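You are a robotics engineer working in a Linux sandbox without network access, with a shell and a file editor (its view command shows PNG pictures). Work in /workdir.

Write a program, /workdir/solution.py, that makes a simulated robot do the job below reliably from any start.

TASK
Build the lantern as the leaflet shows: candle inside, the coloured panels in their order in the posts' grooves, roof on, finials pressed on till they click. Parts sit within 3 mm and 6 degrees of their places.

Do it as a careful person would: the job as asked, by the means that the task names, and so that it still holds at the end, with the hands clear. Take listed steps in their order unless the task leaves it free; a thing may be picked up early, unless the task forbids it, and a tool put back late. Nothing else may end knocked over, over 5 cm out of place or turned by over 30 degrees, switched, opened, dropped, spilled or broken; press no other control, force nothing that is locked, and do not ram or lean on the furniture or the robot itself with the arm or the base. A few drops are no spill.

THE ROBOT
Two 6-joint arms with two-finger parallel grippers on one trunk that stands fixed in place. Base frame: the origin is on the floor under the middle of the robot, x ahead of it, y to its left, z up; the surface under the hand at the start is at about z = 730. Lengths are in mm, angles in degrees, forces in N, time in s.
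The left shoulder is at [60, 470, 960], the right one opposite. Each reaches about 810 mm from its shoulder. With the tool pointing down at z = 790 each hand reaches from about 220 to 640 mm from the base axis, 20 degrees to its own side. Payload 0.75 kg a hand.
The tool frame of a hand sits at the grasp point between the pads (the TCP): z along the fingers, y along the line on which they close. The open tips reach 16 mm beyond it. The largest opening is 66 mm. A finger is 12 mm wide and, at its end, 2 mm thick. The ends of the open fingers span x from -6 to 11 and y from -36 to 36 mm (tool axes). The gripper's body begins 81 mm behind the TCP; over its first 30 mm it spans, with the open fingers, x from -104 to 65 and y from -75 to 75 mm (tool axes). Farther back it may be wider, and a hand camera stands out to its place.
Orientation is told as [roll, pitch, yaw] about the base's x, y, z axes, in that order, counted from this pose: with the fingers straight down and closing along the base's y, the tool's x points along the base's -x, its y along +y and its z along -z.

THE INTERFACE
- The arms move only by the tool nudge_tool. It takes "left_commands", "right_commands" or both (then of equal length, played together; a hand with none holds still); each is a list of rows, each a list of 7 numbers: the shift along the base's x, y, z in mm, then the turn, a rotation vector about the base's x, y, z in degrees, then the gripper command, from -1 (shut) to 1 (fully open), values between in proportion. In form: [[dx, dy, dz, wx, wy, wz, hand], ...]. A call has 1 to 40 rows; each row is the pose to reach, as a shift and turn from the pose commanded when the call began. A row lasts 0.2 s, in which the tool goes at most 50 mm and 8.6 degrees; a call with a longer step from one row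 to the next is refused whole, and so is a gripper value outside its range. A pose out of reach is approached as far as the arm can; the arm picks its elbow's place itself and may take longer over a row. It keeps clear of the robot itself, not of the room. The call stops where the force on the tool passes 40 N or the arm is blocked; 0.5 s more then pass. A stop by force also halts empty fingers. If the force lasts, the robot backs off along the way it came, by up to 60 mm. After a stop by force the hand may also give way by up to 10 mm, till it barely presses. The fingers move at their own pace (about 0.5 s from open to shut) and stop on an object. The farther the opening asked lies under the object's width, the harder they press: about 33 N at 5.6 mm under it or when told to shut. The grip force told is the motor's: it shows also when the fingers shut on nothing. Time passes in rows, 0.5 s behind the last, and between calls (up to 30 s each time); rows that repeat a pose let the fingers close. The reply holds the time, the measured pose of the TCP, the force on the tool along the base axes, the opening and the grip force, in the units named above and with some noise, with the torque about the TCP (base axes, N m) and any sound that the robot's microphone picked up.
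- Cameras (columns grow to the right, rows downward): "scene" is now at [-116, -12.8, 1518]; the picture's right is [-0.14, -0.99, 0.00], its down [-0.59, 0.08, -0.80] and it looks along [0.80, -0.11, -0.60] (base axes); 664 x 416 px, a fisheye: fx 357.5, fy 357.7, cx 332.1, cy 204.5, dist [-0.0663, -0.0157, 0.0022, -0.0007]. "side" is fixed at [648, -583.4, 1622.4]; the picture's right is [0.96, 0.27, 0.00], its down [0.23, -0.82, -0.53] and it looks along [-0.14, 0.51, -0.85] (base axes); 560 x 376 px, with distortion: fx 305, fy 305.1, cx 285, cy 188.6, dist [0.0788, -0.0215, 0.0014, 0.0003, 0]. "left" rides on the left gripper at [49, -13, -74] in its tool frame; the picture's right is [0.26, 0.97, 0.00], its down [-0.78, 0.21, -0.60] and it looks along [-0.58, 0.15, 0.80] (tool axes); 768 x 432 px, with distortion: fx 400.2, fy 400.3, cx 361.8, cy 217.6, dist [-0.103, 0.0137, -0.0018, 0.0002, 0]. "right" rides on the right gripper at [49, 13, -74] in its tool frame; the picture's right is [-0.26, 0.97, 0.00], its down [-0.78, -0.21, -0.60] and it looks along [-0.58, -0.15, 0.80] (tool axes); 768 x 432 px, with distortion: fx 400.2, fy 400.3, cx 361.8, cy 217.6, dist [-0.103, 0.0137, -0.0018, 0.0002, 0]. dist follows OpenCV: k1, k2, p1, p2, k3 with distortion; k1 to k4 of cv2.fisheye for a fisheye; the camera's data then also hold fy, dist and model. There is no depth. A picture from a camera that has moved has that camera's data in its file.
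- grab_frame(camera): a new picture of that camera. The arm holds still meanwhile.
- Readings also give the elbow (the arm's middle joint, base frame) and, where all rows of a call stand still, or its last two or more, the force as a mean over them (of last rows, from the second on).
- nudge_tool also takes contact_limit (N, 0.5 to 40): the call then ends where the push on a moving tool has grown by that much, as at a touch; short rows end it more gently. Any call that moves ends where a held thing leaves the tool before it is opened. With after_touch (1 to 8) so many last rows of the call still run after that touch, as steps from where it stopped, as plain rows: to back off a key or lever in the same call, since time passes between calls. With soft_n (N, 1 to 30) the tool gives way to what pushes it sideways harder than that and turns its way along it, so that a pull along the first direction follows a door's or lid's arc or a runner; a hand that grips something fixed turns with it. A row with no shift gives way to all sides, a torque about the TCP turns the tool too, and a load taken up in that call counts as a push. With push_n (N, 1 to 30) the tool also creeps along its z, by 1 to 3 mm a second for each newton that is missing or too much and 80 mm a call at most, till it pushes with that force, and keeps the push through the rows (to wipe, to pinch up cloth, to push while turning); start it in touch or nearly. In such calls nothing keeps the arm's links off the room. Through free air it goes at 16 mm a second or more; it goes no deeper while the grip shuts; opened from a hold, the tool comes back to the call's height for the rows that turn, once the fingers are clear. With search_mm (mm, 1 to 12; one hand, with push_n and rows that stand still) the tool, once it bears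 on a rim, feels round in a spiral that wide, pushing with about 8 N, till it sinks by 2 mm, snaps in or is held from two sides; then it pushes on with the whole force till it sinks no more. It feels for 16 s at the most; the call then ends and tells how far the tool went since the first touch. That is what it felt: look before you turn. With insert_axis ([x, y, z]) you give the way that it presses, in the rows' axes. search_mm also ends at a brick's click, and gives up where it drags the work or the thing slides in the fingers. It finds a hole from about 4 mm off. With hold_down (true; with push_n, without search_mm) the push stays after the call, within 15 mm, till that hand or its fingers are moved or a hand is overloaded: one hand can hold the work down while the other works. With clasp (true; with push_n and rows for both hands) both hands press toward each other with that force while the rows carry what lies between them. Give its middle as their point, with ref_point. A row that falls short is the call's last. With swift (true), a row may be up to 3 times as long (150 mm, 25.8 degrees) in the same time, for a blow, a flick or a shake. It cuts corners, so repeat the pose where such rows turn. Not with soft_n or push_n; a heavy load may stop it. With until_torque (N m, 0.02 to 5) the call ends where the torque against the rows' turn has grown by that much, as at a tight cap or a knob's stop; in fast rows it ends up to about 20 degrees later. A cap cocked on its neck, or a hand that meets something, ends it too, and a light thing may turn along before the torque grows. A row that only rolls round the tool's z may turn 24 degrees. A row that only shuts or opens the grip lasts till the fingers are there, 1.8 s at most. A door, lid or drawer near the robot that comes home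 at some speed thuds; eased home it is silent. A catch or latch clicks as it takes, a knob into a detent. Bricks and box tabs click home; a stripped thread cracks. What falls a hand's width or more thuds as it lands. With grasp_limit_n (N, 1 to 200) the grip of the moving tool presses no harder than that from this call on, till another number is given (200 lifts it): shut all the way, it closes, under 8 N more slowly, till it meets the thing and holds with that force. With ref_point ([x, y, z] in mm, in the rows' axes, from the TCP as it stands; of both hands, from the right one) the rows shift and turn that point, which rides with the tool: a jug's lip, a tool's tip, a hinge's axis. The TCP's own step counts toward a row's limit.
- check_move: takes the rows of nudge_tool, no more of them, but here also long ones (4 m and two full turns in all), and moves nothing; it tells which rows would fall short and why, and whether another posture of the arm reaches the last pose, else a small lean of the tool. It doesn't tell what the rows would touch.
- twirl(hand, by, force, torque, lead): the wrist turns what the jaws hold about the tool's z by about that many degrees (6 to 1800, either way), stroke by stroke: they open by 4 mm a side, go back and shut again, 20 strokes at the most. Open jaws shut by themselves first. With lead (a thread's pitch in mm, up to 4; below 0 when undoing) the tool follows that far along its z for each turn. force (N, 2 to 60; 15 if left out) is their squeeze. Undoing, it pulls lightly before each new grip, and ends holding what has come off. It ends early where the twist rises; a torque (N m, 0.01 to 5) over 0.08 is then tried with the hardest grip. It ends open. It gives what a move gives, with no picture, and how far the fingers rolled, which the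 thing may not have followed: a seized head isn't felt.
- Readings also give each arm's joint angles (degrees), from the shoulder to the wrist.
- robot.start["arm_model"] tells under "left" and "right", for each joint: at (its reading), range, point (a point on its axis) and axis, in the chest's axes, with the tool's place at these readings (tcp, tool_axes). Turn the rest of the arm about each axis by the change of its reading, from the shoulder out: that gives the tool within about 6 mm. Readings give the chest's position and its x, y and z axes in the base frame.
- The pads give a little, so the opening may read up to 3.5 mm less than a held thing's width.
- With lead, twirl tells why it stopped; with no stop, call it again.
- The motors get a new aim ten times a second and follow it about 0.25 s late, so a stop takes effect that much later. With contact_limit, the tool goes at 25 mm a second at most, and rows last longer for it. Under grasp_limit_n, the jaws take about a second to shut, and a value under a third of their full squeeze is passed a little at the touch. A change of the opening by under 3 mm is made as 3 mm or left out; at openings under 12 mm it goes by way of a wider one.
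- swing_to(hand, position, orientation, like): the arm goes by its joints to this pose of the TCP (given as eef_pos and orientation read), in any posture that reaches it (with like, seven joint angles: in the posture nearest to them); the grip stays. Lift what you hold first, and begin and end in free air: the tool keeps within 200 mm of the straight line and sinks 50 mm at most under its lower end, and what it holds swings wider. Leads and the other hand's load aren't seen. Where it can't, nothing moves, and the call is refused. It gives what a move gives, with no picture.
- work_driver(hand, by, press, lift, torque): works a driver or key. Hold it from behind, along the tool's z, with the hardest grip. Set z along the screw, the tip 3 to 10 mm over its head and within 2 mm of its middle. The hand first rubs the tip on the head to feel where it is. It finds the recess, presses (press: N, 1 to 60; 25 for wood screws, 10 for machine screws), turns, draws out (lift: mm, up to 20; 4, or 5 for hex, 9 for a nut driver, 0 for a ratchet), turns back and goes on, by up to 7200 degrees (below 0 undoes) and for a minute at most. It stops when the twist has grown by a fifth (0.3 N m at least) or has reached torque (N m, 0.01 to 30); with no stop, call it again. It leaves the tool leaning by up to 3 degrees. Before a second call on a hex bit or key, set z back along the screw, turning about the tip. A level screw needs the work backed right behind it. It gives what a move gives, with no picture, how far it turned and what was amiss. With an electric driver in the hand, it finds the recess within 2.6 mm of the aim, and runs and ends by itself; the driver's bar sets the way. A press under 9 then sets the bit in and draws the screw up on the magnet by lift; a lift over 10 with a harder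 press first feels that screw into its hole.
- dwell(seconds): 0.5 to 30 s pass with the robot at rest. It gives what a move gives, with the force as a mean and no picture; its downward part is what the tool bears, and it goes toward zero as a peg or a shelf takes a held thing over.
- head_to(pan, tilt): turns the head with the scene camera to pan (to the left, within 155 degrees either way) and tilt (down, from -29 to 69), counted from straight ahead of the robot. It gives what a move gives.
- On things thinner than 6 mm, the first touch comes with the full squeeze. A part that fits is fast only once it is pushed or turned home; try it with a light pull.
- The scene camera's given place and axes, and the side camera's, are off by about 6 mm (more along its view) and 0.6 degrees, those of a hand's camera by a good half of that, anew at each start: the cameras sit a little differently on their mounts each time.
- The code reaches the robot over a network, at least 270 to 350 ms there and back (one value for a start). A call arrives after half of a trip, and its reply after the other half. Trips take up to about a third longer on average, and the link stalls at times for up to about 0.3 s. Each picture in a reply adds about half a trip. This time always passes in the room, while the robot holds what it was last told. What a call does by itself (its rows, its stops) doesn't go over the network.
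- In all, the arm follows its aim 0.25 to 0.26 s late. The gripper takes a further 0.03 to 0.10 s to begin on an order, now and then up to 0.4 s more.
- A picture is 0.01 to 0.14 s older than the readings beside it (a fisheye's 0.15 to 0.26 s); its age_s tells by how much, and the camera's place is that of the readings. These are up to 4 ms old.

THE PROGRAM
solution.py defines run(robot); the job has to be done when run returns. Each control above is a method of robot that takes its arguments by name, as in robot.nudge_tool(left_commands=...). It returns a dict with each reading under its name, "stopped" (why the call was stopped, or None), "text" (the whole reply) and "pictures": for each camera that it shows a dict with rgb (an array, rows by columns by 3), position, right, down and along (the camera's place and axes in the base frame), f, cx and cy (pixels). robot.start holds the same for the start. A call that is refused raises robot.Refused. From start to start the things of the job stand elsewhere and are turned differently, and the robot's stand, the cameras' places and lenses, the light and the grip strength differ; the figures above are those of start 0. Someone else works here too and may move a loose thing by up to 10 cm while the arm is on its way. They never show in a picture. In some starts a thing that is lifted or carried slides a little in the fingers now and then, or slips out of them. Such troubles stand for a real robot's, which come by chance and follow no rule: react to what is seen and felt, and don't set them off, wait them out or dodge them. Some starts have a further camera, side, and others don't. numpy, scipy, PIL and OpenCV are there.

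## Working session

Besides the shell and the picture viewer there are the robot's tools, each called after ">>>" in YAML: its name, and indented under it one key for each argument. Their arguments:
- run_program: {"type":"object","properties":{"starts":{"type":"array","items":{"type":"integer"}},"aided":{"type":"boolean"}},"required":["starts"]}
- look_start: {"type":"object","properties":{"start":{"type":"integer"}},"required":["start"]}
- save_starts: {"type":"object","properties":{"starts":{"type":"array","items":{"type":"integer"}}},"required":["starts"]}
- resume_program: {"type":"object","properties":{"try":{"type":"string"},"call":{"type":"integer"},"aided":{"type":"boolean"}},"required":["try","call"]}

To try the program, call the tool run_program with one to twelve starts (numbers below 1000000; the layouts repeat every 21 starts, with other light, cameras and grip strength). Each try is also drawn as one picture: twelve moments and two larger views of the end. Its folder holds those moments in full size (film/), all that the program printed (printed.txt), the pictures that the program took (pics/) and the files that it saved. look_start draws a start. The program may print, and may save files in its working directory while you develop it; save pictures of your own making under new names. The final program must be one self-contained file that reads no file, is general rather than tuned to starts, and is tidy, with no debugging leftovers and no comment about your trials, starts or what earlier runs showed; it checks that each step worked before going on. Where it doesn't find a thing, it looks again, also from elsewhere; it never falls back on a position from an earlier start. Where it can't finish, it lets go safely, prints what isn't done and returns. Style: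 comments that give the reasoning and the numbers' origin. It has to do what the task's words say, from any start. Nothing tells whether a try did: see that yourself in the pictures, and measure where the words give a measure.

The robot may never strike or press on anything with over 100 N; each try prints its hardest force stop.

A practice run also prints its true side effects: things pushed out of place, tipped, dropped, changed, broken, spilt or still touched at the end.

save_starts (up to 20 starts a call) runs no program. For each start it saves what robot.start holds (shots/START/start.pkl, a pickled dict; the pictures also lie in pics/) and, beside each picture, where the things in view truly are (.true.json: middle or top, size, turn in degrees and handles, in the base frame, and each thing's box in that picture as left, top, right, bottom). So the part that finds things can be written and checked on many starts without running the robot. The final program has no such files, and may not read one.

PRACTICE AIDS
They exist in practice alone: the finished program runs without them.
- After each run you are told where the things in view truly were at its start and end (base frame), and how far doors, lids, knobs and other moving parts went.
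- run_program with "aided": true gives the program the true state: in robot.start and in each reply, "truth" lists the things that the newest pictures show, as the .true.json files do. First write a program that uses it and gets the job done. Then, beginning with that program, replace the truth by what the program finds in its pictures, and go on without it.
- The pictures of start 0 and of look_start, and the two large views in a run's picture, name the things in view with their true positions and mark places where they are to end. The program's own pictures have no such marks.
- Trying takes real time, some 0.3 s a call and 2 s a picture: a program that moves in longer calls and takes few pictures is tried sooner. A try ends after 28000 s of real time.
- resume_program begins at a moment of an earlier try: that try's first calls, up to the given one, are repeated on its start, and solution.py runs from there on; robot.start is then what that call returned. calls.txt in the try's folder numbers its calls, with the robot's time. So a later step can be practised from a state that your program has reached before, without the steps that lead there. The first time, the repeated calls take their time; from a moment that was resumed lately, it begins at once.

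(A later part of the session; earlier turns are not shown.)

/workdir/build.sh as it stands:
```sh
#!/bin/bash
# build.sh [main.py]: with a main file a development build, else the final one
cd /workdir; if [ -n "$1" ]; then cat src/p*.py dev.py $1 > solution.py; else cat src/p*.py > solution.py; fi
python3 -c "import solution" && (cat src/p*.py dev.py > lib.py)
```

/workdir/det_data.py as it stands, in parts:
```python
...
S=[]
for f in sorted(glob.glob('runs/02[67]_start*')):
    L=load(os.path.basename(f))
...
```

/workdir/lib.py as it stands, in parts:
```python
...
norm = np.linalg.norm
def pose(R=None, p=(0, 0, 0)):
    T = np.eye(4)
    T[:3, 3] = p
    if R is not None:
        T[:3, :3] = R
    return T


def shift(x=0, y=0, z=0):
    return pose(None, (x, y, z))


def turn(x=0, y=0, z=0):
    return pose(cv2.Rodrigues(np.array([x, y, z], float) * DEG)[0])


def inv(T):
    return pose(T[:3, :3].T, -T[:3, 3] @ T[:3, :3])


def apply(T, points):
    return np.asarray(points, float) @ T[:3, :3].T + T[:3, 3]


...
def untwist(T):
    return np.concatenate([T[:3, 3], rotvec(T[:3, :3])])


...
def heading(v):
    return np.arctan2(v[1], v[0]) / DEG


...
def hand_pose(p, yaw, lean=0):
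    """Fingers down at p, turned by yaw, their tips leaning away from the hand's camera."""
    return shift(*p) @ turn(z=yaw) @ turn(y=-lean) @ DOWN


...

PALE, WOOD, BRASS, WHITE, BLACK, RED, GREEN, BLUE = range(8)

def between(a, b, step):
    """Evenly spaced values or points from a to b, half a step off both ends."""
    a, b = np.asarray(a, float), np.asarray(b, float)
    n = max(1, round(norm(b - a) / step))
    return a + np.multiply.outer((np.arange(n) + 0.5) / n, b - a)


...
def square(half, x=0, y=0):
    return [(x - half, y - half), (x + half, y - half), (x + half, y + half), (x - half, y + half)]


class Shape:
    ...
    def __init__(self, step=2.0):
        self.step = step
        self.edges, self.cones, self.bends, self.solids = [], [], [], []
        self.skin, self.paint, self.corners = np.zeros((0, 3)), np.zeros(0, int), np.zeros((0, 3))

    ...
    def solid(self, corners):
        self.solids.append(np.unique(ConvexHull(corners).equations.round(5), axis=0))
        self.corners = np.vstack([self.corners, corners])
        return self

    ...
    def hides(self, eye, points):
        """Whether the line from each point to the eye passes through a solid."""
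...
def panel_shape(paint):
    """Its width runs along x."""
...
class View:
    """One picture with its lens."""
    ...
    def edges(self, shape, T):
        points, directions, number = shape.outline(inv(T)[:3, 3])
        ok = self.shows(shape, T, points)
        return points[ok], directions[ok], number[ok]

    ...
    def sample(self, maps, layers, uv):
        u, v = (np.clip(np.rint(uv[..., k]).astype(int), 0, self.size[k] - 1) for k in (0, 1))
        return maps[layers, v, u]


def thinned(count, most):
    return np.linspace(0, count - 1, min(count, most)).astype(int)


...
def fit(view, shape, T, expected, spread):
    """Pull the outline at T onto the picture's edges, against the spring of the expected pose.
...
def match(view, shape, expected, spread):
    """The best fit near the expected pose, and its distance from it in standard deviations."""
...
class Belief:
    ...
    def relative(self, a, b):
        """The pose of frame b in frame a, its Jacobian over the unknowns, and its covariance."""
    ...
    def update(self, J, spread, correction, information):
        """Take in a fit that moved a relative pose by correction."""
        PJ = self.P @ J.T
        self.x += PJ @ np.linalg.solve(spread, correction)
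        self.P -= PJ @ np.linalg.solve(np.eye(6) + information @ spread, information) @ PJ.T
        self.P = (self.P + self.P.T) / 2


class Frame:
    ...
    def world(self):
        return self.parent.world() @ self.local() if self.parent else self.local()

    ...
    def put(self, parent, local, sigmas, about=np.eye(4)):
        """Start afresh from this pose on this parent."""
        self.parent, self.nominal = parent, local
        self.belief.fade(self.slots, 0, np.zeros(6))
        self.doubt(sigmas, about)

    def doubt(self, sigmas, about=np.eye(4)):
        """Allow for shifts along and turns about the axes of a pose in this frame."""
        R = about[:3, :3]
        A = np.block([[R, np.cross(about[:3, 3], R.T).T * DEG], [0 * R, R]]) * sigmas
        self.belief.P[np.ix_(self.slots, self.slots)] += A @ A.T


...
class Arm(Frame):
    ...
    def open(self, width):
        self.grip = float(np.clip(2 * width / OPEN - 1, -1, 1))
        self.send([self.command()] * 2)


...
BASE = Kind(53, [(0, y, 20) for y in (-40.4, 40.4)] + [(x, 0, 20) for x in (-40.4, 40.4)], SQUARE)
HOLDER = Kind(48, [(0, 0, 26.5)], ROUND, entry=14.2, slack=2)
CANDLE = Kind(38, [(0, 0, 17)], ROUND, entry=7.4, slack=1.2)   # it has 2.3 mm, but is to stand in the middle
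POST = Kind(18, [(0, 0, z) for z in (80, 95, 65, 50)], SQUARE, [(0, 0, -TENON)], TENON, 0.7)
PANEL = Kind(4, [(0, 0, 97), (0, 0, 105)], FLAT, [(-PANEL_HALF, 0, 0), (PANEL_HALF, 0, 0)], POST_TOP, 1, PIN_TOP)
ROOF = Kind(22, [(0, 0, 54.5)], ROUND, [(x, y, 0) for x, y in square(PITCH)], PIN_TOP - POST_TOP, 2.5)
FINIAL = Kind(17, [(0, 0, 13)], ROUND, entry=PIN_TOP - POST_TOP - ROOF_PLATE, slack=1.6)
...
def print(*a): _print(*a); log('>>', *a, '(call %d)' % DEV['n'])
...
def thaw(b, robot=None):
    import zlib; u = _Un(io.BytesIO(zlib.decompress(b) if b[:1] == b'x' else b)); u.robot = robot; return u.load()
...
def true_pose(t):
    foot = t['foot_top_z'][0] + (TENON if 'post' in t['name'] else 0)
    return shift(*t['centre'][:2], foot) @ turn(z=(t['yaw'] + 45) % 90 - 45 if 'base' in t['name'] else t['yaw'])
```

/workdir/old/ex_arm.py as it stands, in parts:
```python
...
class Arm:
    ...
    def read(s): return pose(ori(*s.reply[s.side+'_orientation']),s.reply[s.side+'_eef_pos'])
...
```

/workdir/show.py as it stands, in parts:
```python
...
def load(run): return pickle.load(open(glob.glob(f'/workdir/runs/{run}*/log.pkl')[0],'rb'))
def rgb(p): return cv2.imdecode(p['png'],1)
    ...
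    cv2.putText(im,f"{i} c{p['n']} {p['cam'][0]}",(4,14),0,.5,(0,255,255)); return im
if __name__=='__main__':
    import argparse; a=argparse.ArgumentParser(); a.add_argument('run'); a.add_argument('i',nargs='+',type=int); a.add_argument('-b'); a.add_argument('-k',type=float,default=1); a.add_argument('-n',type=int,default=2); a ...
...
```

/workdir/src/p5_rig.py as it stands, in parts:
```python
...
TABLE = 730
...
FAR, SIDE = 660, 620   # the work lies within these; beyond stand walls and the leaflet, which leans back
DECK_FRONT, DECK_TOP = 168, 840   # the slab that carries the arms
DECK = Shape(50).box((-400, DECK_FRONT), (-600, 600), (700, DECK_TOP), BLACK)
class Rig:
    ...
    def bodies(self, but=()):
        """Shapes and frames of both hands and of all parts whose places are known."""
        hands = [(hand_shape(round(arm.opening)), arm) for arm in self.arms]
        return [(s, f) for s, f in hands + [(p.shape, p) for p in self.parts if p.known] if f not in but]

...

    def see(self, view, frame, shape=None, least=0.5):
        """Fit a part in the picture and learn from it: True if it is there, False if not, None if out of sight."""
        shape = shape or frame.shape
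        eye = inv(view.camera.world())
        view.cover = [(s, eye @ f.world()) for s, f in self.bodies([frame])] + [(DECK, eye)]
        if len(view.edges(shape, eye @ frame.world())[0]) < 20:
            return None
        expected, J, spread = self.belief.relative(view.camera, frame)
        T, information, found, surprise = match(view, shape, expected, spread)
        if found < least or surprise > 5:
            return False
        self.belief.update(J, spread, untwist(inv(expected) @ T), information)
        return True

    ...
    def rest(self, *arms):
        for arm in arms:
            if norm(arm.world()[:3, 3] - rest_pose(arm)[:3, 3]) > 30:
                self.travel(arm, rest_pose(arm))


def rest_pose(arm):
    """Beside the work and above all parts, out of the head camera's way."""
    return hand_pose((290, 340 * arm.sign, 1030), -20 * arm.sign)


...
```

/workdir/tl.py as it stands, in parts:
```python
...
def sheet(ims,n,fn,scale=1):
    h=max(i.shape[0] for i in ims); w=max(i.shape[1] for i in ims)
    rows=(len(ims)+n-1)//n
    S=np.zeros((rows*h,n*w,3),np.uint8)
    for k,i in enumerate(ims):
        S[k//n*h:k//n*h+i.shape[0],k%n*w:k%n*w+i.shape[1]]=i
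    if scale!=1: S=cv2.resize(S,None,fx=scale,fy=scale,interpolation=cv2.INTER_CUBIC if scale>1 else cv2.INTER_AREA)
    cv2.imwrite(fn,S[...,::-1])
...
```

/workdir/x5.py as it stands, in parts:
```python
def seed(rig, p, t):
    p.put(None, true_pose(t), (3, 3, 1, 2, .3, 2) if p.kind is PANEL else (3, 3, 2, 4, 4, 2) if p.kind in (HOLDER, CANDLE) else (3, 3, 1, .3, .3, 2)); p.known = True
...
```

View /workdir/v/a.png

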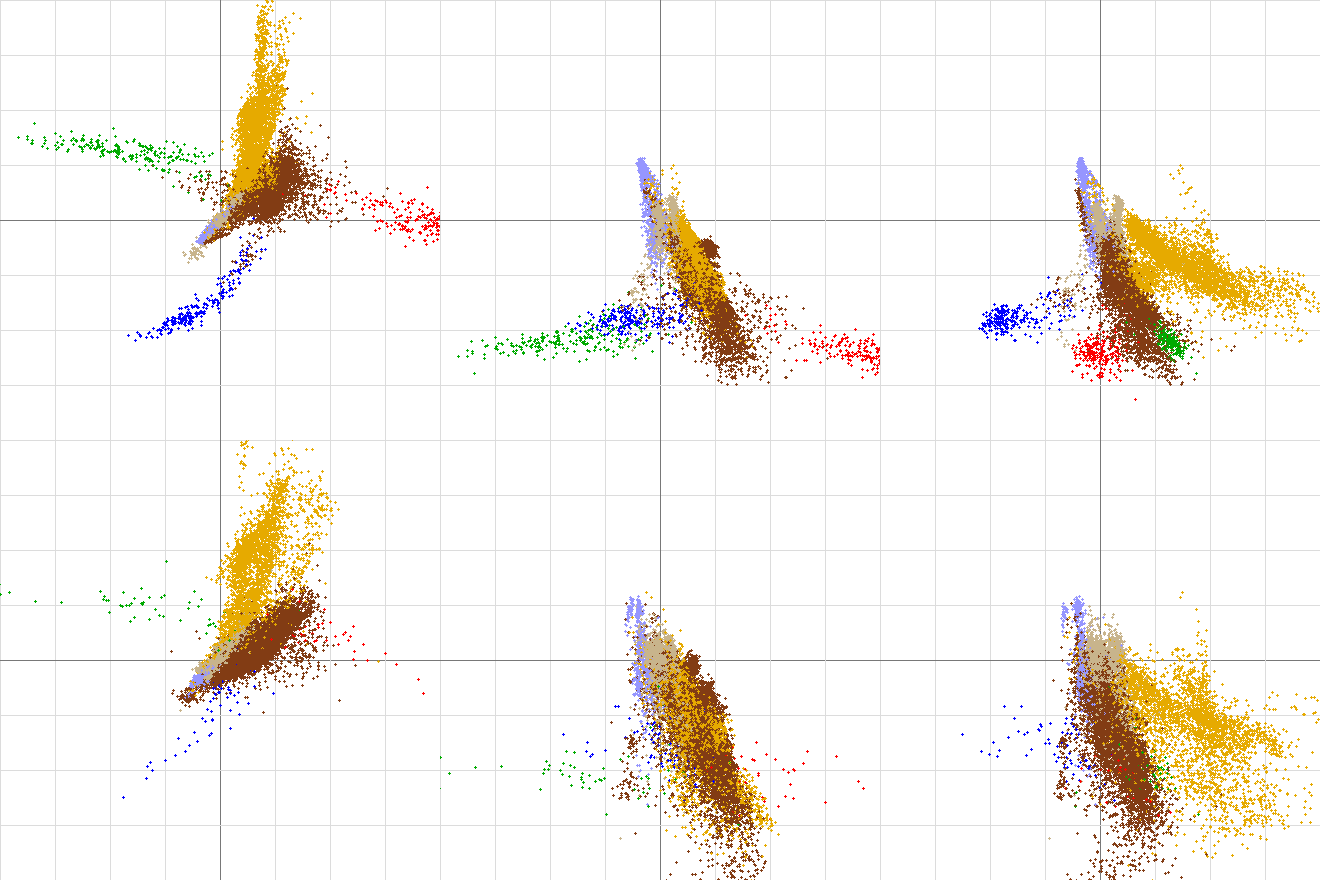

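```bash
cd /workdir && cat > src/p7_search.py <<'E'
# ---------------------------------------------------------------------------
# Finding parts of which nothing is known
# ---------------------------------------------------------------------------

GRID = np.array(list(itertools.product(range(DECK_FRONT, FAR, 4), range(-SIDE, SIDE, 4), [0.0])))


def ramp(x, low, high):
    return np.clip((x - low) / (high - low), 0, 1)


def paint_maps(colours):
    """How much each pixel looks like each paint, from -1 to 1.

    The colours are told against the table's, which cancels the light's and the camera's cast.
    The ramps lie in the gaps between the paints' colours as measured that way."""
    light, red, yellow = np.moveaxis(colours, 2, 0)
    maps = {BRASS: ramp(yellow - red, 0.06, 0.2) * ramp(red, -0.1, 0.05),
            WOOD: ramp(red - 0.8 * yellow, 0.03, 0.13) * ramp(-red, -1.3, -1) * ramp(red, 0.05, 0.15),
            WHITE: ramp(-red - yellow, 0.06, 0.16) * ramp(light, -0.6, -0.2),
            RED: ramp(red, 0.8, 1.1),
            GREEN: ramp(-red, 0.1, 0.3) * ramp(yellow, 0.1, 0.3),
            BLUE: ramp(-yellow, 0.35, 0.5)}
    return 2 * np.array([maps[paint] for paint in sorted(maps)]) - 1


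def hull(uv):
    return cv2.convexHull(uv.astype(np.float32))[:, 0]


class Search:
    """Looks for parts in one picture, among the pixels that no known thing accounts for."""

    def __init__(self, rig, view):
        self.rig, self.view = rig, view
        uv = self.pixels(GRID + (0, 0, TABLE))[1].astype(int)
        colours = view.logs[uv[:, 1], uv[:, 0]]
        table = np.median(colours[colours[:, 0] > np.percentile(colours[:, 0], 80) - 0.5], 0)
        self.paints = paint_maps(view.logs - table)
        for shape, frame in rig.bodies():
            self.explain(shape, frame)

    def pixels(self, points):
        """Which of these points the picture holds, and their pixels."""
        X = apply(inv(self.view.camera.world()), points)
        uv = self.view.pixels(X)
        inside = (X[:, 2] > 50) & (uv > 0).all(1) & (uv < self.view.size - 1).all(1)
        return inside, uv[inside]

    def explain(self, shape, frame):
        """A known thing's pixels count neither for nor against another part."""
        mask, T = np.zeros(self.paints.shape[1:], np.uint8), inv(self.view.camera.world()) @ frame.world()
        for corners in shape.lumps:
            X = apply(T, corners)
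            if X[:, 2].min() > 5:
                cv2.fillConvexPoly(mask, np.rint(hull(self.view.pixels(X))).astype(np.int32), 1)
        self.paints[:, cv2.dilate(mask, np.ones((3, 3))) > 0] = 0

    def rate(self, shape, T, moves=np.zeros((1, 2))):
        """How well the shape at T, moved by some pixels, has its paints inside and none of them round it."""
        view, T = self.view, inv(self.view.camera.world()) @ T
        shown = np.flatnonzero(~shape.hides(inv(T)[:3, 3], shape.skin))
        shown = shown[thinned(len(shown), 80)]
        paints, rim = shape.paint[shown], hull(view.pixels(apply(T, shape.corners)))
        sides = np.roll(rim, -1, 0) - rim
        lengths = np.r_[0, np.cumsum(norm(sides, axis=1))]
        at = between(0, lengths[-1], lengths[-1] / 30)
        k = np.searchsorted(lengths, at) - 1
        along = sides[k] / norm(sides[k], axis=1, keepdims=True)
        halo = rim[k] + along * (at - lengths[k])[:, None] + 2.5 * along[:, ::-1] * (1, -1)
        inside = view.sample(self.paints, paints, view.pixels(apply(T, shape.skin[shown])) + moves[:, None])
        outside = np.max([view.sample(self.paints, paint, halo + moves[:, None]) for paint in set(paints)], 0)
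        # Half of the score goes by area and half by paint, so that a small patch of a telling colour counts.
        shares = [inside[:, paints == paint].mean(1) for paint in set(paints) if np.mean(paints == paint) > 0.15]
        return (inside.mean(1) + np.min(shares, 0)) / 2 - 0.7 * np.maximum(outside, 0).mean(1)

    def candidates(self, shape, poses):
        """The best few of these poses, each tried all over the table."""
        telling = cv2.dilate(self.paints[list(set(shape.paint))].max(0), np.ones((3, 3)))[None]
        rated = []
        for T in poses:
            inside, uv = self.pixels(GRID + apply(T, shape.corners).mean(0))
            likely = self.view.sample(telling, 0, uv) > 0.3
            spots, uv = GRID[inside][likely], uv[likely]
            tiles = (uv // 48) @ (1, 100)   # within a tile, the part looks much the same
            for tile in set(tiles):
                here, pixels = spots[tiles == tile], uv[tiles == tile]
                k = np.argmin(norm(pixels - pixels.mean(0), axis=1))
                scores = self.rate(shape, shift(*here[k]) @ T, pixels - pixels[k])
                rated.append((scores.max(), shift(*here[scores.argmax()]) @ T))
        return [T for score, T in sorted(rated, key=lambda r: -r[0])[:5] if score > 0]

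    def best(self, part):
        """The score of the likeliest place for the part, its pose as it would rest there, and as fitted."""
        eye, best = inv(self.view.camera.world()), (-np.inf, None, None)
        self.rig.cover(self.view, part)
        for T in self.candidates(part.shape, part.kind.rests):
            fitted, _, found, _ = match(self.view, part.shape, eye @ T, np.diag(np.square(part.kind.doubts)))
            best = max(best, (self.rate(part.shape, inv(eye) @ fitted)[0] + min(found - 0.6, 0.2), T, fitted), key=lambda b: b[0])
        return best

    def find(self, parts):
        """Place as many of the parts as can be seen, the clearest first, since it may hide another."""
        parts = list(parts)
        while parts:
            (score, rest, fitted), part = max(((self.best(p), p) for p in {p.name: p for p in parts}.values()),
                                              key=lambda b: b[0][0])
            if score < 0.1:
                break
            part.put(None, rest, part.kind.doubts)
            part.doubt((50, 50, 0, 0, 0, 0), inv(pose(rest[:3, :3])))   # where it lies is known from this picture alone
            self.rig.cover(self.view, part)
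            expected, J, spread = self.rig.belief.relative(self.view.camera, part)
            T, information, _ = fit(self.view, part.shape, fitted, expected, spread)
            self.rig.belief.update(J, spread, untwist(inv(expected) @ T), information)
            part.doubt((2, 2, 0, 0, 0, 2), inv(pose(rest[:3, :3])))
            part.known = True
            self.explain(part.shape, part)
            parts.remove(part)


E
python3 - <<'E'
def sub(fn,a,b,n=1):
    s=open(fn).read(); assert s.count(a)>=1,(fn,a); open(fn,'w').write(s.replace(a,b,n))
sub('src/p2_shapes.py','PALE, WOOD, BRASS, WHITE, BLACK, RED, GREEN, BLUE = range(8)','WOOD, BRASS, WHITE, RED, GREEN, BLUE, BLACK = range(7)')
sub('src/p2_shapes.py','self.edges, self.cones, self.bends, self.solids = [], [], [], []','self.edges, self.cones, self.bends, self.solids, self.lumps = [], [], [], [], []')
sub('src/p2_shapes.py','''        self.corners = np.vstack([self.corners, corners])
''','''        self.lumps.append(corners)
        self.corners = np.vstack(self.lumps)
''')
sub('src/p5_rig.py','''    def see(self, view, frame, shape=None, least=0.5):''','''    def cover(self, view, frame):
        """Tell the view what may hide this frame's shape."""
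        eye = inv(view.camera.world())
        view.cover = [(s, eye @ f.world()) for s, f in self.bodies([frame])] + [(DECK, eye)]

    def see(self, view, frame, shape=None, least=0.5):''')
sub('src/p5_rig.py','''        eye = inv(view.camera.world())
        view.cover = [(s, eye @ f.world()) for s, f in self.bodies([frame])] + [(DECK, eye)]
        if len(view.edges(shape, eye @ frame.world())[0]) < 20:''','''        self.cover(view, frame)
        if len(view.edges(shape, inv(view.camera.world()) @ frame.world())[0]) < 20:''')
E
cat >> src/p7_search.py <<'E'
for kind, z, yaws, doubts in ((BASE, 0, range(-45, 45, 15), (4, 4, .5, .3, .3, 6)), (ROOF, 4, range(-45, 45, 15), (4, 4, 3, 1, 1, 6)), (PANEL, 4, range(0, 180, 15), (4, 4, 3, 2, .5, 6)),
    (POST, 19, (0, 45), (4, 4, 4, .7, .7, 15)), (HOLDER, 4, [0], (4, 4, 3, 4, 4, .1)), (CANDLE, 4, [0], (4, 4, 3, 4, 4, .1)), (FINIAL, 4, [0], (4, 4, 3, 1, 1, .1))):
    kind.rests, kind.doubts = [shift(z=TABLE + z) @ turn(z=yaw) for yaw in yaws], doubts
E
./build.sh x5.py; cat > det_test.py <<'E'
from lib import *
from builtins import print
from show import load, rgb
import glob,os,tl,sys
exec(open('x5.py').read().split('def seed')[0])
best0=Search.best; SC={}
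def best(self,p):
    r=best0(self,p); SC.setdefault(p.name,[]).append(r[0]); return r
Search.best=best
def test(rig,v,truth,label):
    SC.clear(); t0=time.process_time(); S=Search(rig,v); acc={}
    for kind in ROOF,BASE,PANEL,POST,HOLDER,CANDLE,FINIAL: S.find([p for p in rig.parts if p.kind is kind])
    dt=time.process_time()-t0
    E={}
    for p in rig.parts:
        T=[true_pose(t) for t in truth if t['name'].endswith(p.name)]
        if p.known and T:
            T=min(T,key=lambda T:norm(T[:3,3]-p.at())); m=p.shape.corners.mean(0); per={BASE:90,ROOF:90,PANEL:180}.get(p.kind,1)
            E[p]=np.r_[apply(p.world(),m)-apply(T,m),(heading(p.world()[:3,0])-heading(T[:3,0])+per/2)%per-per/2]
    mean=np.median(list(E.values()),0)*(1,1,1,0); w=max(E,key=lambda p:norm(E[p][:3]-mean[:3]))
    second={}
    for p in {p.name:p for p in rig.parts}.values(): second[p.name]=best0(S,p)[0]
    lo={n:(min(s) if 'panel' not in n else s[-1]) for n,s in SC.items()}
    print(label,'%.0fs'%dt,'miss',[p.name for p in rig.parts if not p.known],'off',mean[:3].round(),'worst',w.name,(E[w]-mean).round(),'yaw %.0f'%max(abs(e[3]) for e in E.values()),
          ' '.join('%s %d/%d'%(n[:3],100*lo[n],100*max(second[n],-.99)) for n in lo))
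    return S
if __name__=='__main__':
  for f in sorted(glob.glob('runs/02[67]_start*'))[int(sys.argv[1])::int(sys.argv[2])]:
    L=load(os.path.basename(f)); p=L['pics'][0]
    rig=thaw(p['state']); v=View(dict(p['meta'],rgb=rgb(p))); v.camera=rig.head
    test(rig,v,p['truth'],f[-7:])
E
(python3 det_test.py 0 2 > v/t0.txt 2>&1 &  python3 det_test.py 1 2 > v/t1.txt 2>&1; wait); cat v/t0.txt v/t1.txt
```

```text
Traceback (most recent call last):
  File "/workdir/det_test.py", line 31, in <module>
    test(rig,v,p['truth'],f[-7:])
    ~~~~^^^^^^^^^^^^^^^^^^^^^^^^^
  File "/workdir/det_test.py", line 12, in test
    for kind in ROOF,BASE,PANEL,POST,HOLDER,CANDLE,FINIAL: S.find([p for p in rig.parts if p.kind is kind])
                                                           ~~~~~~^^^^^^^^^^^^^^^^^^^^^^^^^^^^^^^^^^^^^^^^^^
  File "/workdir/lib.py", line 1356, in find
    (score, rest, fitted), part = max(((self.best(p), p) for p in {p.name: p for p in parts}.values()),
                                  ~~~^^^^^^^^^^^^^^^^^^^^^^^^^^^^^^^^^^^^^^^^^^^^^^^^^^^^^^^^^^^^^^^^^^
  File "/workdir/lib.py", line 1356, in <genexpr>
    (score, rest, fitted), part = max(((self.best(p), p) for p in {p.name: p for p in parts}.values()),
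                                        ~~~~~~~~~^^^
  File "/workdir/det_test.py", line 8, in best
    r=best0(self,p); SC.setdefault(p.name,[]).append(r[0]); return r
  File "/workdir/lib.py", line 1347, in best
    for T in self.candidates(part.shape, part.kind.rests):
             ~~~~~~~~~~~~~~~^^^^^^^^^^^^^^^^^^^^^^^^^^^^^
  File "/workdir/lib.py", line 1329, in candidates
    telling = cv2.dilate(self.paints[list(set(shape.paint))].max(0), np.ones((3, 3)))[None]
                         ~~~~~~~~~~~^^^^^^^^^^^^^^^^^^^^^^^^
IndexError: index 6 is out of bounds for axis 0 with size 6
Traceback (most recent call last):
  File "/workdir/det_test.py", line 31, in <module>
    test(rig,v,p['truth'],f[-7:])
    ~~~~^^^^^^^^^^^^^^^^^^^^^^^^^
  File "/workdir/det_test.py", line 12, in test
    for kind in ROOF,BASE,PANEL,POST,HOLDER,CANDLE,FINIAL: S.find([p for p in rig.parts if p.kind is kind])
                                                           ~~~~~~^^^^^^^^^^^^^^^^^^^^^^^^^^^^^^^^^^^^^^^^^^
  File "/workdir/lib.py", line 1356, in find
    (score, rest, fitted), part = max(((self.best(p), p) for p in {p.name: p for p in parts}.values()),
                                  ~~~^^^^^^^^^^^^^^^^^^^^^^^^^^^^^^^^^^^^^^^^^^^^^^^^^^^^^^^^^^^^^^^^^^
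  File "/workdir/lib.py", line 1356, in <genexpr>
    (score, rest, fitted), part = max(((self.best(p), p) for p in {p.name: p for p in parts}.values()),
                                        ~~~~~~~~~^^^
  File "/workdir/det_test.py", line 8, in best
    r=best0(self,p); SC.setdefault(p.name,[]).append(r[0]); return r
  File "/workdir/lib.py", line 1347, in best
    for T in self.candidates(part.shape, part.kind.rests):
             ~~~~~~~~~~~~~~~^^^^^^^^^^^^^^^^^^^^^^^^^^^^^
  File "/workdir/lib.py", line 1329, in candidates
    telling = cv2.dilate(self.paints[list(set(shape.paint))].max(0), np.ones((3, 3)))[None]
                         ~~~~~~~~~~~^^^^^^^^^^^^^^^^^^^^^^^^
IndexError: index 6 is out of bounds for axis 0 with size 6
```

```bash
cd /workdir && python3 - <<'E'
s=open('det_test.py').read()
s=s.replace("    SC.clear();","    for p in rig.parts:\n        if p.kind is PANEL: p.shape=panel_shape(dict(r=RED,g=GREEN,b=BLUE,y=BRASS)[p.name[0]])\n    SC.clear();")
open('det_test.py','w').write(s)
E
(python3 det_test.py 0 2 > v/t0.txt 2>&1 &  python3 det_test.py 1 2 > v/t1.txt 2>&1; wait); cat v/t0.txt v/t1.txt | tail -20
```

```text
    test(rig,v,p['truth'],f[-7:])
    ~~~~^^^^^^^^^^^^^^^^^^^^^^^^^
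  File "/workdir/det_test.py", line 27, in test
    ' '.join('%s %d/%d'%(n[:3],100*lo[n],100*max(second[n],-.99)) for n in lo))
    ~~~~~~~~^^^^^^^^^^^^^^^^^^^^^^^^^^^^^^^^^^^^^^^^^^^^^^^^^^^^^^^^^^^^^^^^^^
  File "/workdir/det_test.py", line 27, in <genexpr>
    ' '.join('%s %d/%d'%(n[:3],100*lo[n],100*max(second[n],-.99)) for n in lo))
             ~~~~~~~~~~^~~~~~~~~~~~~~~~~~~~~~~~~~~~~~~~~~~~~~~~~~
OverflowError: cannot convert float infinity to integer
Traceback (most recent call last):
  File "/workdir/det_test.py", line 33, in <module>
    test(rig,v,p['truth'],f[-7:])
    ~~~~^^^^^^^^^^^^^^^^^^^^^^^^^
  File "/workdir/det_test.py", line 27, in test
    ' '.join('%s %d/%d'%(n[:3],100*lo[n],100*max(second[n],-.99)) for n in lo))
    ~~~~~~~~^^^^^^^^^^^^^^^^^^^^^^^^^^^^^^^^^^^^^^^^^^^^^^^^^^^^^^^^^^^^^^^^^^
  File "/workdir/det_test.py", line 27, in <genexpr>
    ' '.join('%s %d/%d'%(n[:3],100*lo[n],100*max(second[n],-.99)) for n in lo))
             ~~~~~~~~~~^~~~~~~~~~~~~~~~~~~~~~~~~~~~~~~~~~~~~~~~~~
OverflowError: cannot convert float infinity to integer
```

```bash
cd /workdir && sed -i 's/100\*lo\[n\]/100*max(lo[n],-.99)/' det_test.py; (python3 det_test.py 0 2 > v/t0.txt 2>&1 &  python3 det_test.py 1 2 > v/t1.txt 2>&1; wait); cat v/t0.txt v/t1.txt | tail -20
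```

```text
_start1 11s miss ['roof', 'red panel', 'green panel', 'post', 'post', 'post', 'post'] off [ 4. -7. -2.] worst candle [-3. -1.  5.  0.] yaw 3 roo -59/-27 bas 117/5 red -28/-16 gre -99/-99 blu 47/-99 yel 21/-15 pos 8/5 hol 112/44 can 89/18 fin 79/43
_start5 9s miss ['red panel', 'green panel', 'blue panel', 'post', 'post', 'post'] off [ 4.  0. -2.] worst candle [-5. -1.  5. -0.] yaw 3 roo 64/-99 bas 116/-24 red -99/-99 gre -99/-99 blu -99/-99 yel 46/-99 pos -17/-16 hol 108/-99 can 102/-19 fin 82/-99
_start7 10s miss ['red panel', 'green panel', 'post', 'post', 'post', 'post'] off [-1. -3. -2.] worst holder [-8. -1.  6. -0.] yaw 3 roo 75/-99 bas 118/-28 red -11/-15 gre -99/-99 blu 33/-99 yel 43/-99 pos -11/-11 hol 96/-99 can 92/30 fin 83/-45
start10 9s miss ['red panel', 'green panel', 'blue panel', 'post', 'post', 'post', 'post'] off [-6. 12. -2.] worst holder [-5. -2.  6. -0.] yaw 3 roo 69/-99 bas 119/-31 red -99/-99 gre -99/-99 blu -99/-16 yel 54/-99 pos 2/-31 hol 103/-99 can 74/46 fin 75/-99
start12 11s miss ['red panel', 'green panel', 'post', 'post', 'post', 'post'] off [-1. -2. -2.] worst holder [-0.  0.  6. -0.] yaw 10 roo 67/-99 bas 115/-21 red -19/-20 gre -99/-99 blu 21/-99 yel 45/-99 pos -15/-15 hol 102/-99 can 74/18 fin 86/-99
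start15 11s miss ['green panel', 'post', 'post', 'post', 'post'] off [-2.  1. -2.] worst holder [-4.  0.  8. -0.] yaw 4 roo 67/-99 bas 114/-26 red 36/-99 gre 0/2 blu 29/-99 yel 38/-99 pos -16/-20 hol 114/-99 can 89/-18 fin 77/-22
start17 10s miss ['red panel', 'green panel', 'post', 'post', 'post', 'post'] off [-14.   9.  -2.] worst candle [-15. 263.   0.   0.] yaw 12 roo 71/-99 bas 118/-14 red -31/-17 gre -99/-99 blu 23/-99 yel 45/-99 pos -24/-34 hol 113/-99 can 58/30 fin 71/-99
start19 10s miss ['red panel', 'green panel', 'blue panel', 'post', 'post', 'post', 'post'] off [-6.  4. -2.] worst candle [ 20. 344.   1.   0.] yaw 2 roo 74/-99 bas 114/-15 red -99/-99 gre -99/-99 blu 0/-99 yel 52/-99 pos -99/-99 hol 88/-99 can 18/9 fin 62/-99
_start4 9s miss ['red panel', 'green panel', 'post', 'post', 'post', 'post'] off [ 7. 11. -2.] worst candle [-24. 255.  -1.   0.] yaw 6 roo 86/-99 bas 118/-8 red -40/29 gre -99/-99 blu 38/-99 yel 50/-99 pos -5/0 hol 96/-99 can 54/23 fin 96/-99
_start6 9s miss ['red panel', 'green panel', 'blue panel', 'post', 'post', 'post', 'post'] off [-4.  5. -2.] worst holder [-2. -0.  9.  0.] yaw 3 roo 59/-99 bas 113/-28 red -99/-99 gre -99/-99 blu -24/3 yel 49/-99 pos -8/-10 hol 87/-99 can 78/31 fin 65/-99
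_start8 11s miss ['green panel', 'post', 'post', 'post', 'post'] off [10. -4. -2.] worst candle [-5.  0.  5. -0.] yaw 5 roo 66/-99 bas 110/-17 red 29/-99 gre -99/-99 blu 21/-99 yel 36/-99 pos -35/-14 hol 104/-99 can 90/14 fin 68/-99
start11 10s miss ['red panel', 'green panel', 'post', 'post', 'post', 'post'] off [ 1.  7. -2.] worst candle [-4. -0.  5. -0.] yaw 5 roo 70/-99 bas 111/-28 red -29/-19 gre -99/-99 blu 37/-99 yel 38/-99 pos -13/-15 hol 111/-99 can 96/55 fin 83/-99
start13 12s miss ['red panel', 'green panel', 'post', 'post', 'post', 'post'] off [-8.  6. -2.] worst candle [  1. 301.   1.   0.] yaw 2 roo 66/-99 bas 106/-4 red -21/-6 gre -30/-26 blu 29/-26 yel 38/-26 pos -33/-18 hol 98/-99 can 63/28 fin 51/-99
start16 12s miss ['green panel', 'post', 'post', 'post', 'post'] off [-10.  -0.  -2.] worst holder [-8. -0.  6. -0.] yaw 4 roo 53/-99 bas 94/-24 red 39/-99 gre -99/-99 blu 34/-99 yel 40/-99 pos -99/-99 hol 85/-99 can 83/56 fin 59/-38
start18 10s miss ['green panel', 'post', 'post', 'post', 'post'] off [ -6. -12.  -2.] worst holder [-1.  0.  6. -0.] yaw 6 roo 64/-99 bas 116/-12 red 22/-99 gre -12/-10 blu 10/-99 yel 55/-99 pos -29/-10 hol 91/-99 can 27/9 fin 58/-99
_start9 11s miss ['red panel', 'green panel', 'post', 'post', 'post', 'post'] off [ 1. 15. -2.] worst holder [-1.  1.  6. -0.] yaw 3 roo 69/-99 bas 120/-28 red -19/-19 gre -99/-99 blu 45/-99 yel 43/-99 pos -13/-13 hol 105/-99 can 22/-3 fin 64/-99
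```

```bash
cd /workdir && cat > q.py <<'E'
from det_test import *
ims=[]
for run in '026_start1','027_start19':
    p=load(run)['pics'][0]; rig=thaw(p['state']); v=View(dict(p['meta'],rgb=rgb(p))); v.camera=rig.head; S=Search(rig,v)
    C=np.array([(150,70,20),(255,220,0),(255,255,255),(255,0,0),(0,200,0),(0,60,255)])
    m=np.clip(np.einsum('khw,kc->hwc',(S.paints+1)/2,C),0,255).astype(np.uint8)
    for im in (v.rgb*1.4).clip(0,255).astype(np.uint8),m: ims.append(cv2.resize(im[150:290,190:540],None,fx=3,fy=3,interpolation=cv2.INTER_NEAREST))
tl.sheet(ims,1,'v/a.png',.8)
E
python3 q.py
```

```text
(no output)
```

View /workdir/v/a.png

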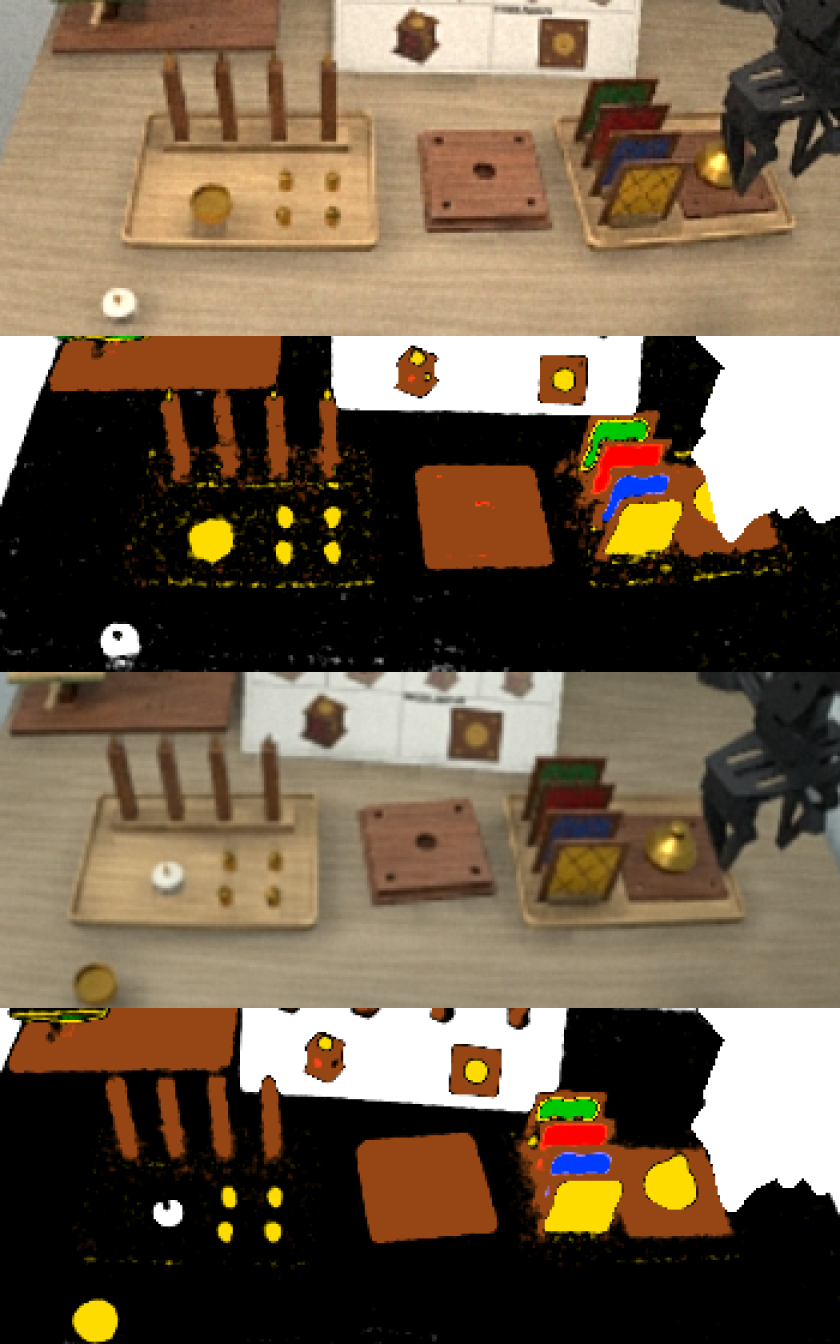

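```bash
cd /workdir && python3 - <<'E'
s=open('src/p7_search.py').read()
a=s.index('    def rate('); b=s.index('    def candidates(')
s=s[:a]+'''    def rate(self, shape, T, moves=np.zeros((1, 2))):
        """How well the shape at T, moved by some pixels, has its paints inside and not round it (1 at best)."""
        view, T = self.view, inv(self.view.camera.world()) @ T
        shown = ~shape.hides(inv(T)[:3, 3], shape.skin)
        uv, rim = view.pixels(apply(T, shape.skin[shown])), hull(view.pixels(apply(T, shape.corners)))
        _, even = np.unique(uv // np.sqrt(cv2.contourArea(rim) / 80), axis=0, return_index=True)
        uv, paints = uv[even], shape.paint[shown][even]
        inside = view.sample(self.paints, paints, uv + moves[:, None])
        outside = view.sample(self.paints, np.bincount(paints).argmax(), halo(rim, 2.5) + moves[:, None])

        def agreement(values):
            return values.sum(1) / (np.abs(values).sum(1) + 0.1 * values.shape[1])

        # Each paint that covers a fair share must be there by itself, too.
        each = [agreement(inside[:, paints == paint]) for paint in set(paints) if np.mean(paints == paint) > 0.2]
        return (agreement(inside) + np.min(each, 0)) / 2 - 0.4 * (1 + outside.mean(1))

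'''+s[b:]
s=s.replace('''class Search:''','''def halo(rim, width):
    """Thirty points round a convex outline, this far outside it."""
    sides = np.roll(rim, -1, 0) - rim
    lengths = np.r_[0, np.cumsum(norm(sides, axis=1))]
    at = between(0, lengths[-1], lengths[-1] / 30)
    k = np.searchsorted(lengths, at) - 1
    along = sides[k] / norm(sides[k], axis=1, keepdims=True)
    return rim[k] + along * (at - lengths[k])[:, None] + width * along[:, ::-1] * (1, -1)


class Search:''')
s=s.replace("WHITE: ramp(-red - yellow, 0.06, 0.16)","WHITE: ramp(-red - yellow, 0.09, 0.18)")
open('src/p7_search.py','w').write(s)
s=open('src/p5_rig.py').read()
s=s.replace("hand_pose((290, 340 * arm.sign, 1030), -20 * arm.sign)","hand_pose((305, 420 * arm.sign, 1030), -10 * arm.sign)")
open('src/p5_rig.py','w').write(s)
E
./build.sh x5.py; (python3 det_test.py 0 2 > v/t0.txt 2>&1 &  python3 det_test.py 1 2 > v/t1.txt 2>&1; wait); cat v/t0.txt v/t1.txt | tail -20
```

```text
_start1 22s miss ['base'] off [-15. -12.  -2.] worst red panel [-44. 907.   0. -51.] yaw 59 roo 24/34 bas 3/9 red 47/7 gre 24/-26 blu 34/3 yel 37/-21 pos 47/-2 hol 102/27 can 72/15 fin 76/-8
_start5 20s miss ['green panel', 'blue panel'] off [ 2.  3. -2.] worst red panel [-117.  847.   -0.  -48.] yaw 48 roo 45/-6 bas 107/-39 red 41/-49 gre -29/-75 blu -29/51 yel 39/-17 pos 63/7 hol 103/-99 can 92/19 fin 85/-99
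_start7 17s miss ['red panel', 'green panel', 'blue panel'] off [-3. -5. -2.] worst holder [-8. -4.  6. -0.] yaw 3 roo 65/-99 bas 109/-32 red -28/15 gre -28/15 blu -28/15 yel 27/15 pos 75/9 hol 93/-99 can 80/-85 fin 87/-99
start10 20s miss ['green panel', 'blue panel'] off [-9. 12. -2.] worst red panel [-164.  809.   -0.  -41.] yaw 41 roo 65/-99 bas 110/-99 red 23/-17 gre -28/-21 blu -28/14 yel 50/14 pos 61/6 hol 106/-99 can 59/36 fin 84/-99
start12 20s miss ['red panel', 'blue panel'] off [-0. -3. -2.] worst green panel [-166.  807.    0.  -46.] yaw 46 roo 68/-99 bas 108/-36 red -10/-34 gre 18/-29 blu -10/-34 yel 37/-34 pos 71/-12 hol 99/-99 can 70/18 fin 95/-99
start15 20s miss ['red panel', 'green panel'] off [-5. -4. -2.] worst post [11.  5.  0.  0.] yaw 3 roo 69/-99 bas 104/-12 red -69/-95 gre -69/-95 blu 56/-95 yel 27/-95 pos 64/0 hol 105/-99 can 76/-25 fin 77/-99
start17 20s miss ['green panel', 'blue panel'] off [-18.   3.  -2.] worst red panel [-117.  825.   -0.  -47.] yaw 47 roo 62/-99 bas 109/-23 red 38/-66 gre -37/-63 blu -37/32 yel 31/-46 pos 65/35 hol 101/-99 can 52/22 fin 80/-99
start19 22s miss [] off [-9.  5. -2.] worst green panel [-159.  847.    0.  -46.] yaw 46 roo 59/-99 bas 106/-99 red 12/-59 gre 13/-76 blu 26/-71 yel 35/-71 pos 60/2 hol 88/-99 can 17/11 fin 69/-99
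_start4 17s miss ['red panel', 'green panel', 'blue panel'] off [ 2. 10. -2.] worst candle [-24. 251.  -0.   0.] yaw 1 roo 60/-41 bas 109/-20 red -9/-53 gre -9/-22 blu -9/-53 yel 29/-53 pos 61/19 hol 82/-99 can 35/25 fin 96/-99
_start6 19s miss ['red panel', 'green panel', 'blue panel'] off [-9. -0. -2.] worst holder [-2. -2.  9.  0.] yaw 3 roo 45/-46 bas 108/-29 red -34/-99 gre -34/-99 blu -34/-99 yel 29/-99 pos 72/-1 hol 87/-99 can 64/26 fin 70/-99
_start8 17s miss ['red panel', 'green panel', 'blue panel'] off [ 6. -7. -2.] worst candle [-4. -1.  5. -0.] yaw 4 roo 60/-99 bas 103/-13 red -87/-85 gre -87/-85 blu -87/47 yel 22/-85 pos 59/0 hol 104/-99 can 77/12 fin 76/-99
start11 17s miss ['red panel', 'green panel', 'blue panel'] off [ 0.  4. -2.] worst post [12.  6.  0. -0.] yaw 5 roo 59/-99 bas 102/-33 red -19/0 gre -19/0 blu -19/66 yel 38/-95 pos 65/8 hol 101/-99 can 89/31 fin 81/-99
start13 19s miss ['base', 'red panel', 'green panel', 'blue panel'] off [-23.  -2.  -2.] worst roof [ 21. 317.   2.   2.] yaw 4 roo 62/-45 bas -23/-15 red -1/-59 gre -1/-59 blu -1/-59 yel 10/30 pos 57/17 hol 83/37 can 41/4 fin 57/39
start16 22s miss ['blue panel'] off [-10.   4.  -2.] worst red panel [-68. 873.   0. -52.] yaw 52 roo 48/-18 bas 87/-40 red 37/-25 gre 33/-34 blu -23/57 yel 35/-55 pos 69/13 hol 78/-99 can 69/37 fin 66/-24
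start18 17s miss ['red panel', 'green panel', 'blue panel'] off [-12. -12.  -2.] worst holder [-1. -1.  6. -0.] yaw 3 roo 60/-37 bas 107/-23 red 8/20 gre 8/20 blu 8/20 yel 49/20 pos 64/-8 hol 91/-99 can 26/-26 fin 64/-99
_start9 19s miss ['red panel', 'green panel', 'yellow panel'] off [ 4. 10. -2.] worst candle [ 21. 337.   1.   0.] yaw 73 roo 56/-12 bas 110/-18 red -23/3 gre -23/-93 blu 20/-97 yel 4/32 pos 63/-2 hol 106/37 can 31/27 fin 77/11
```

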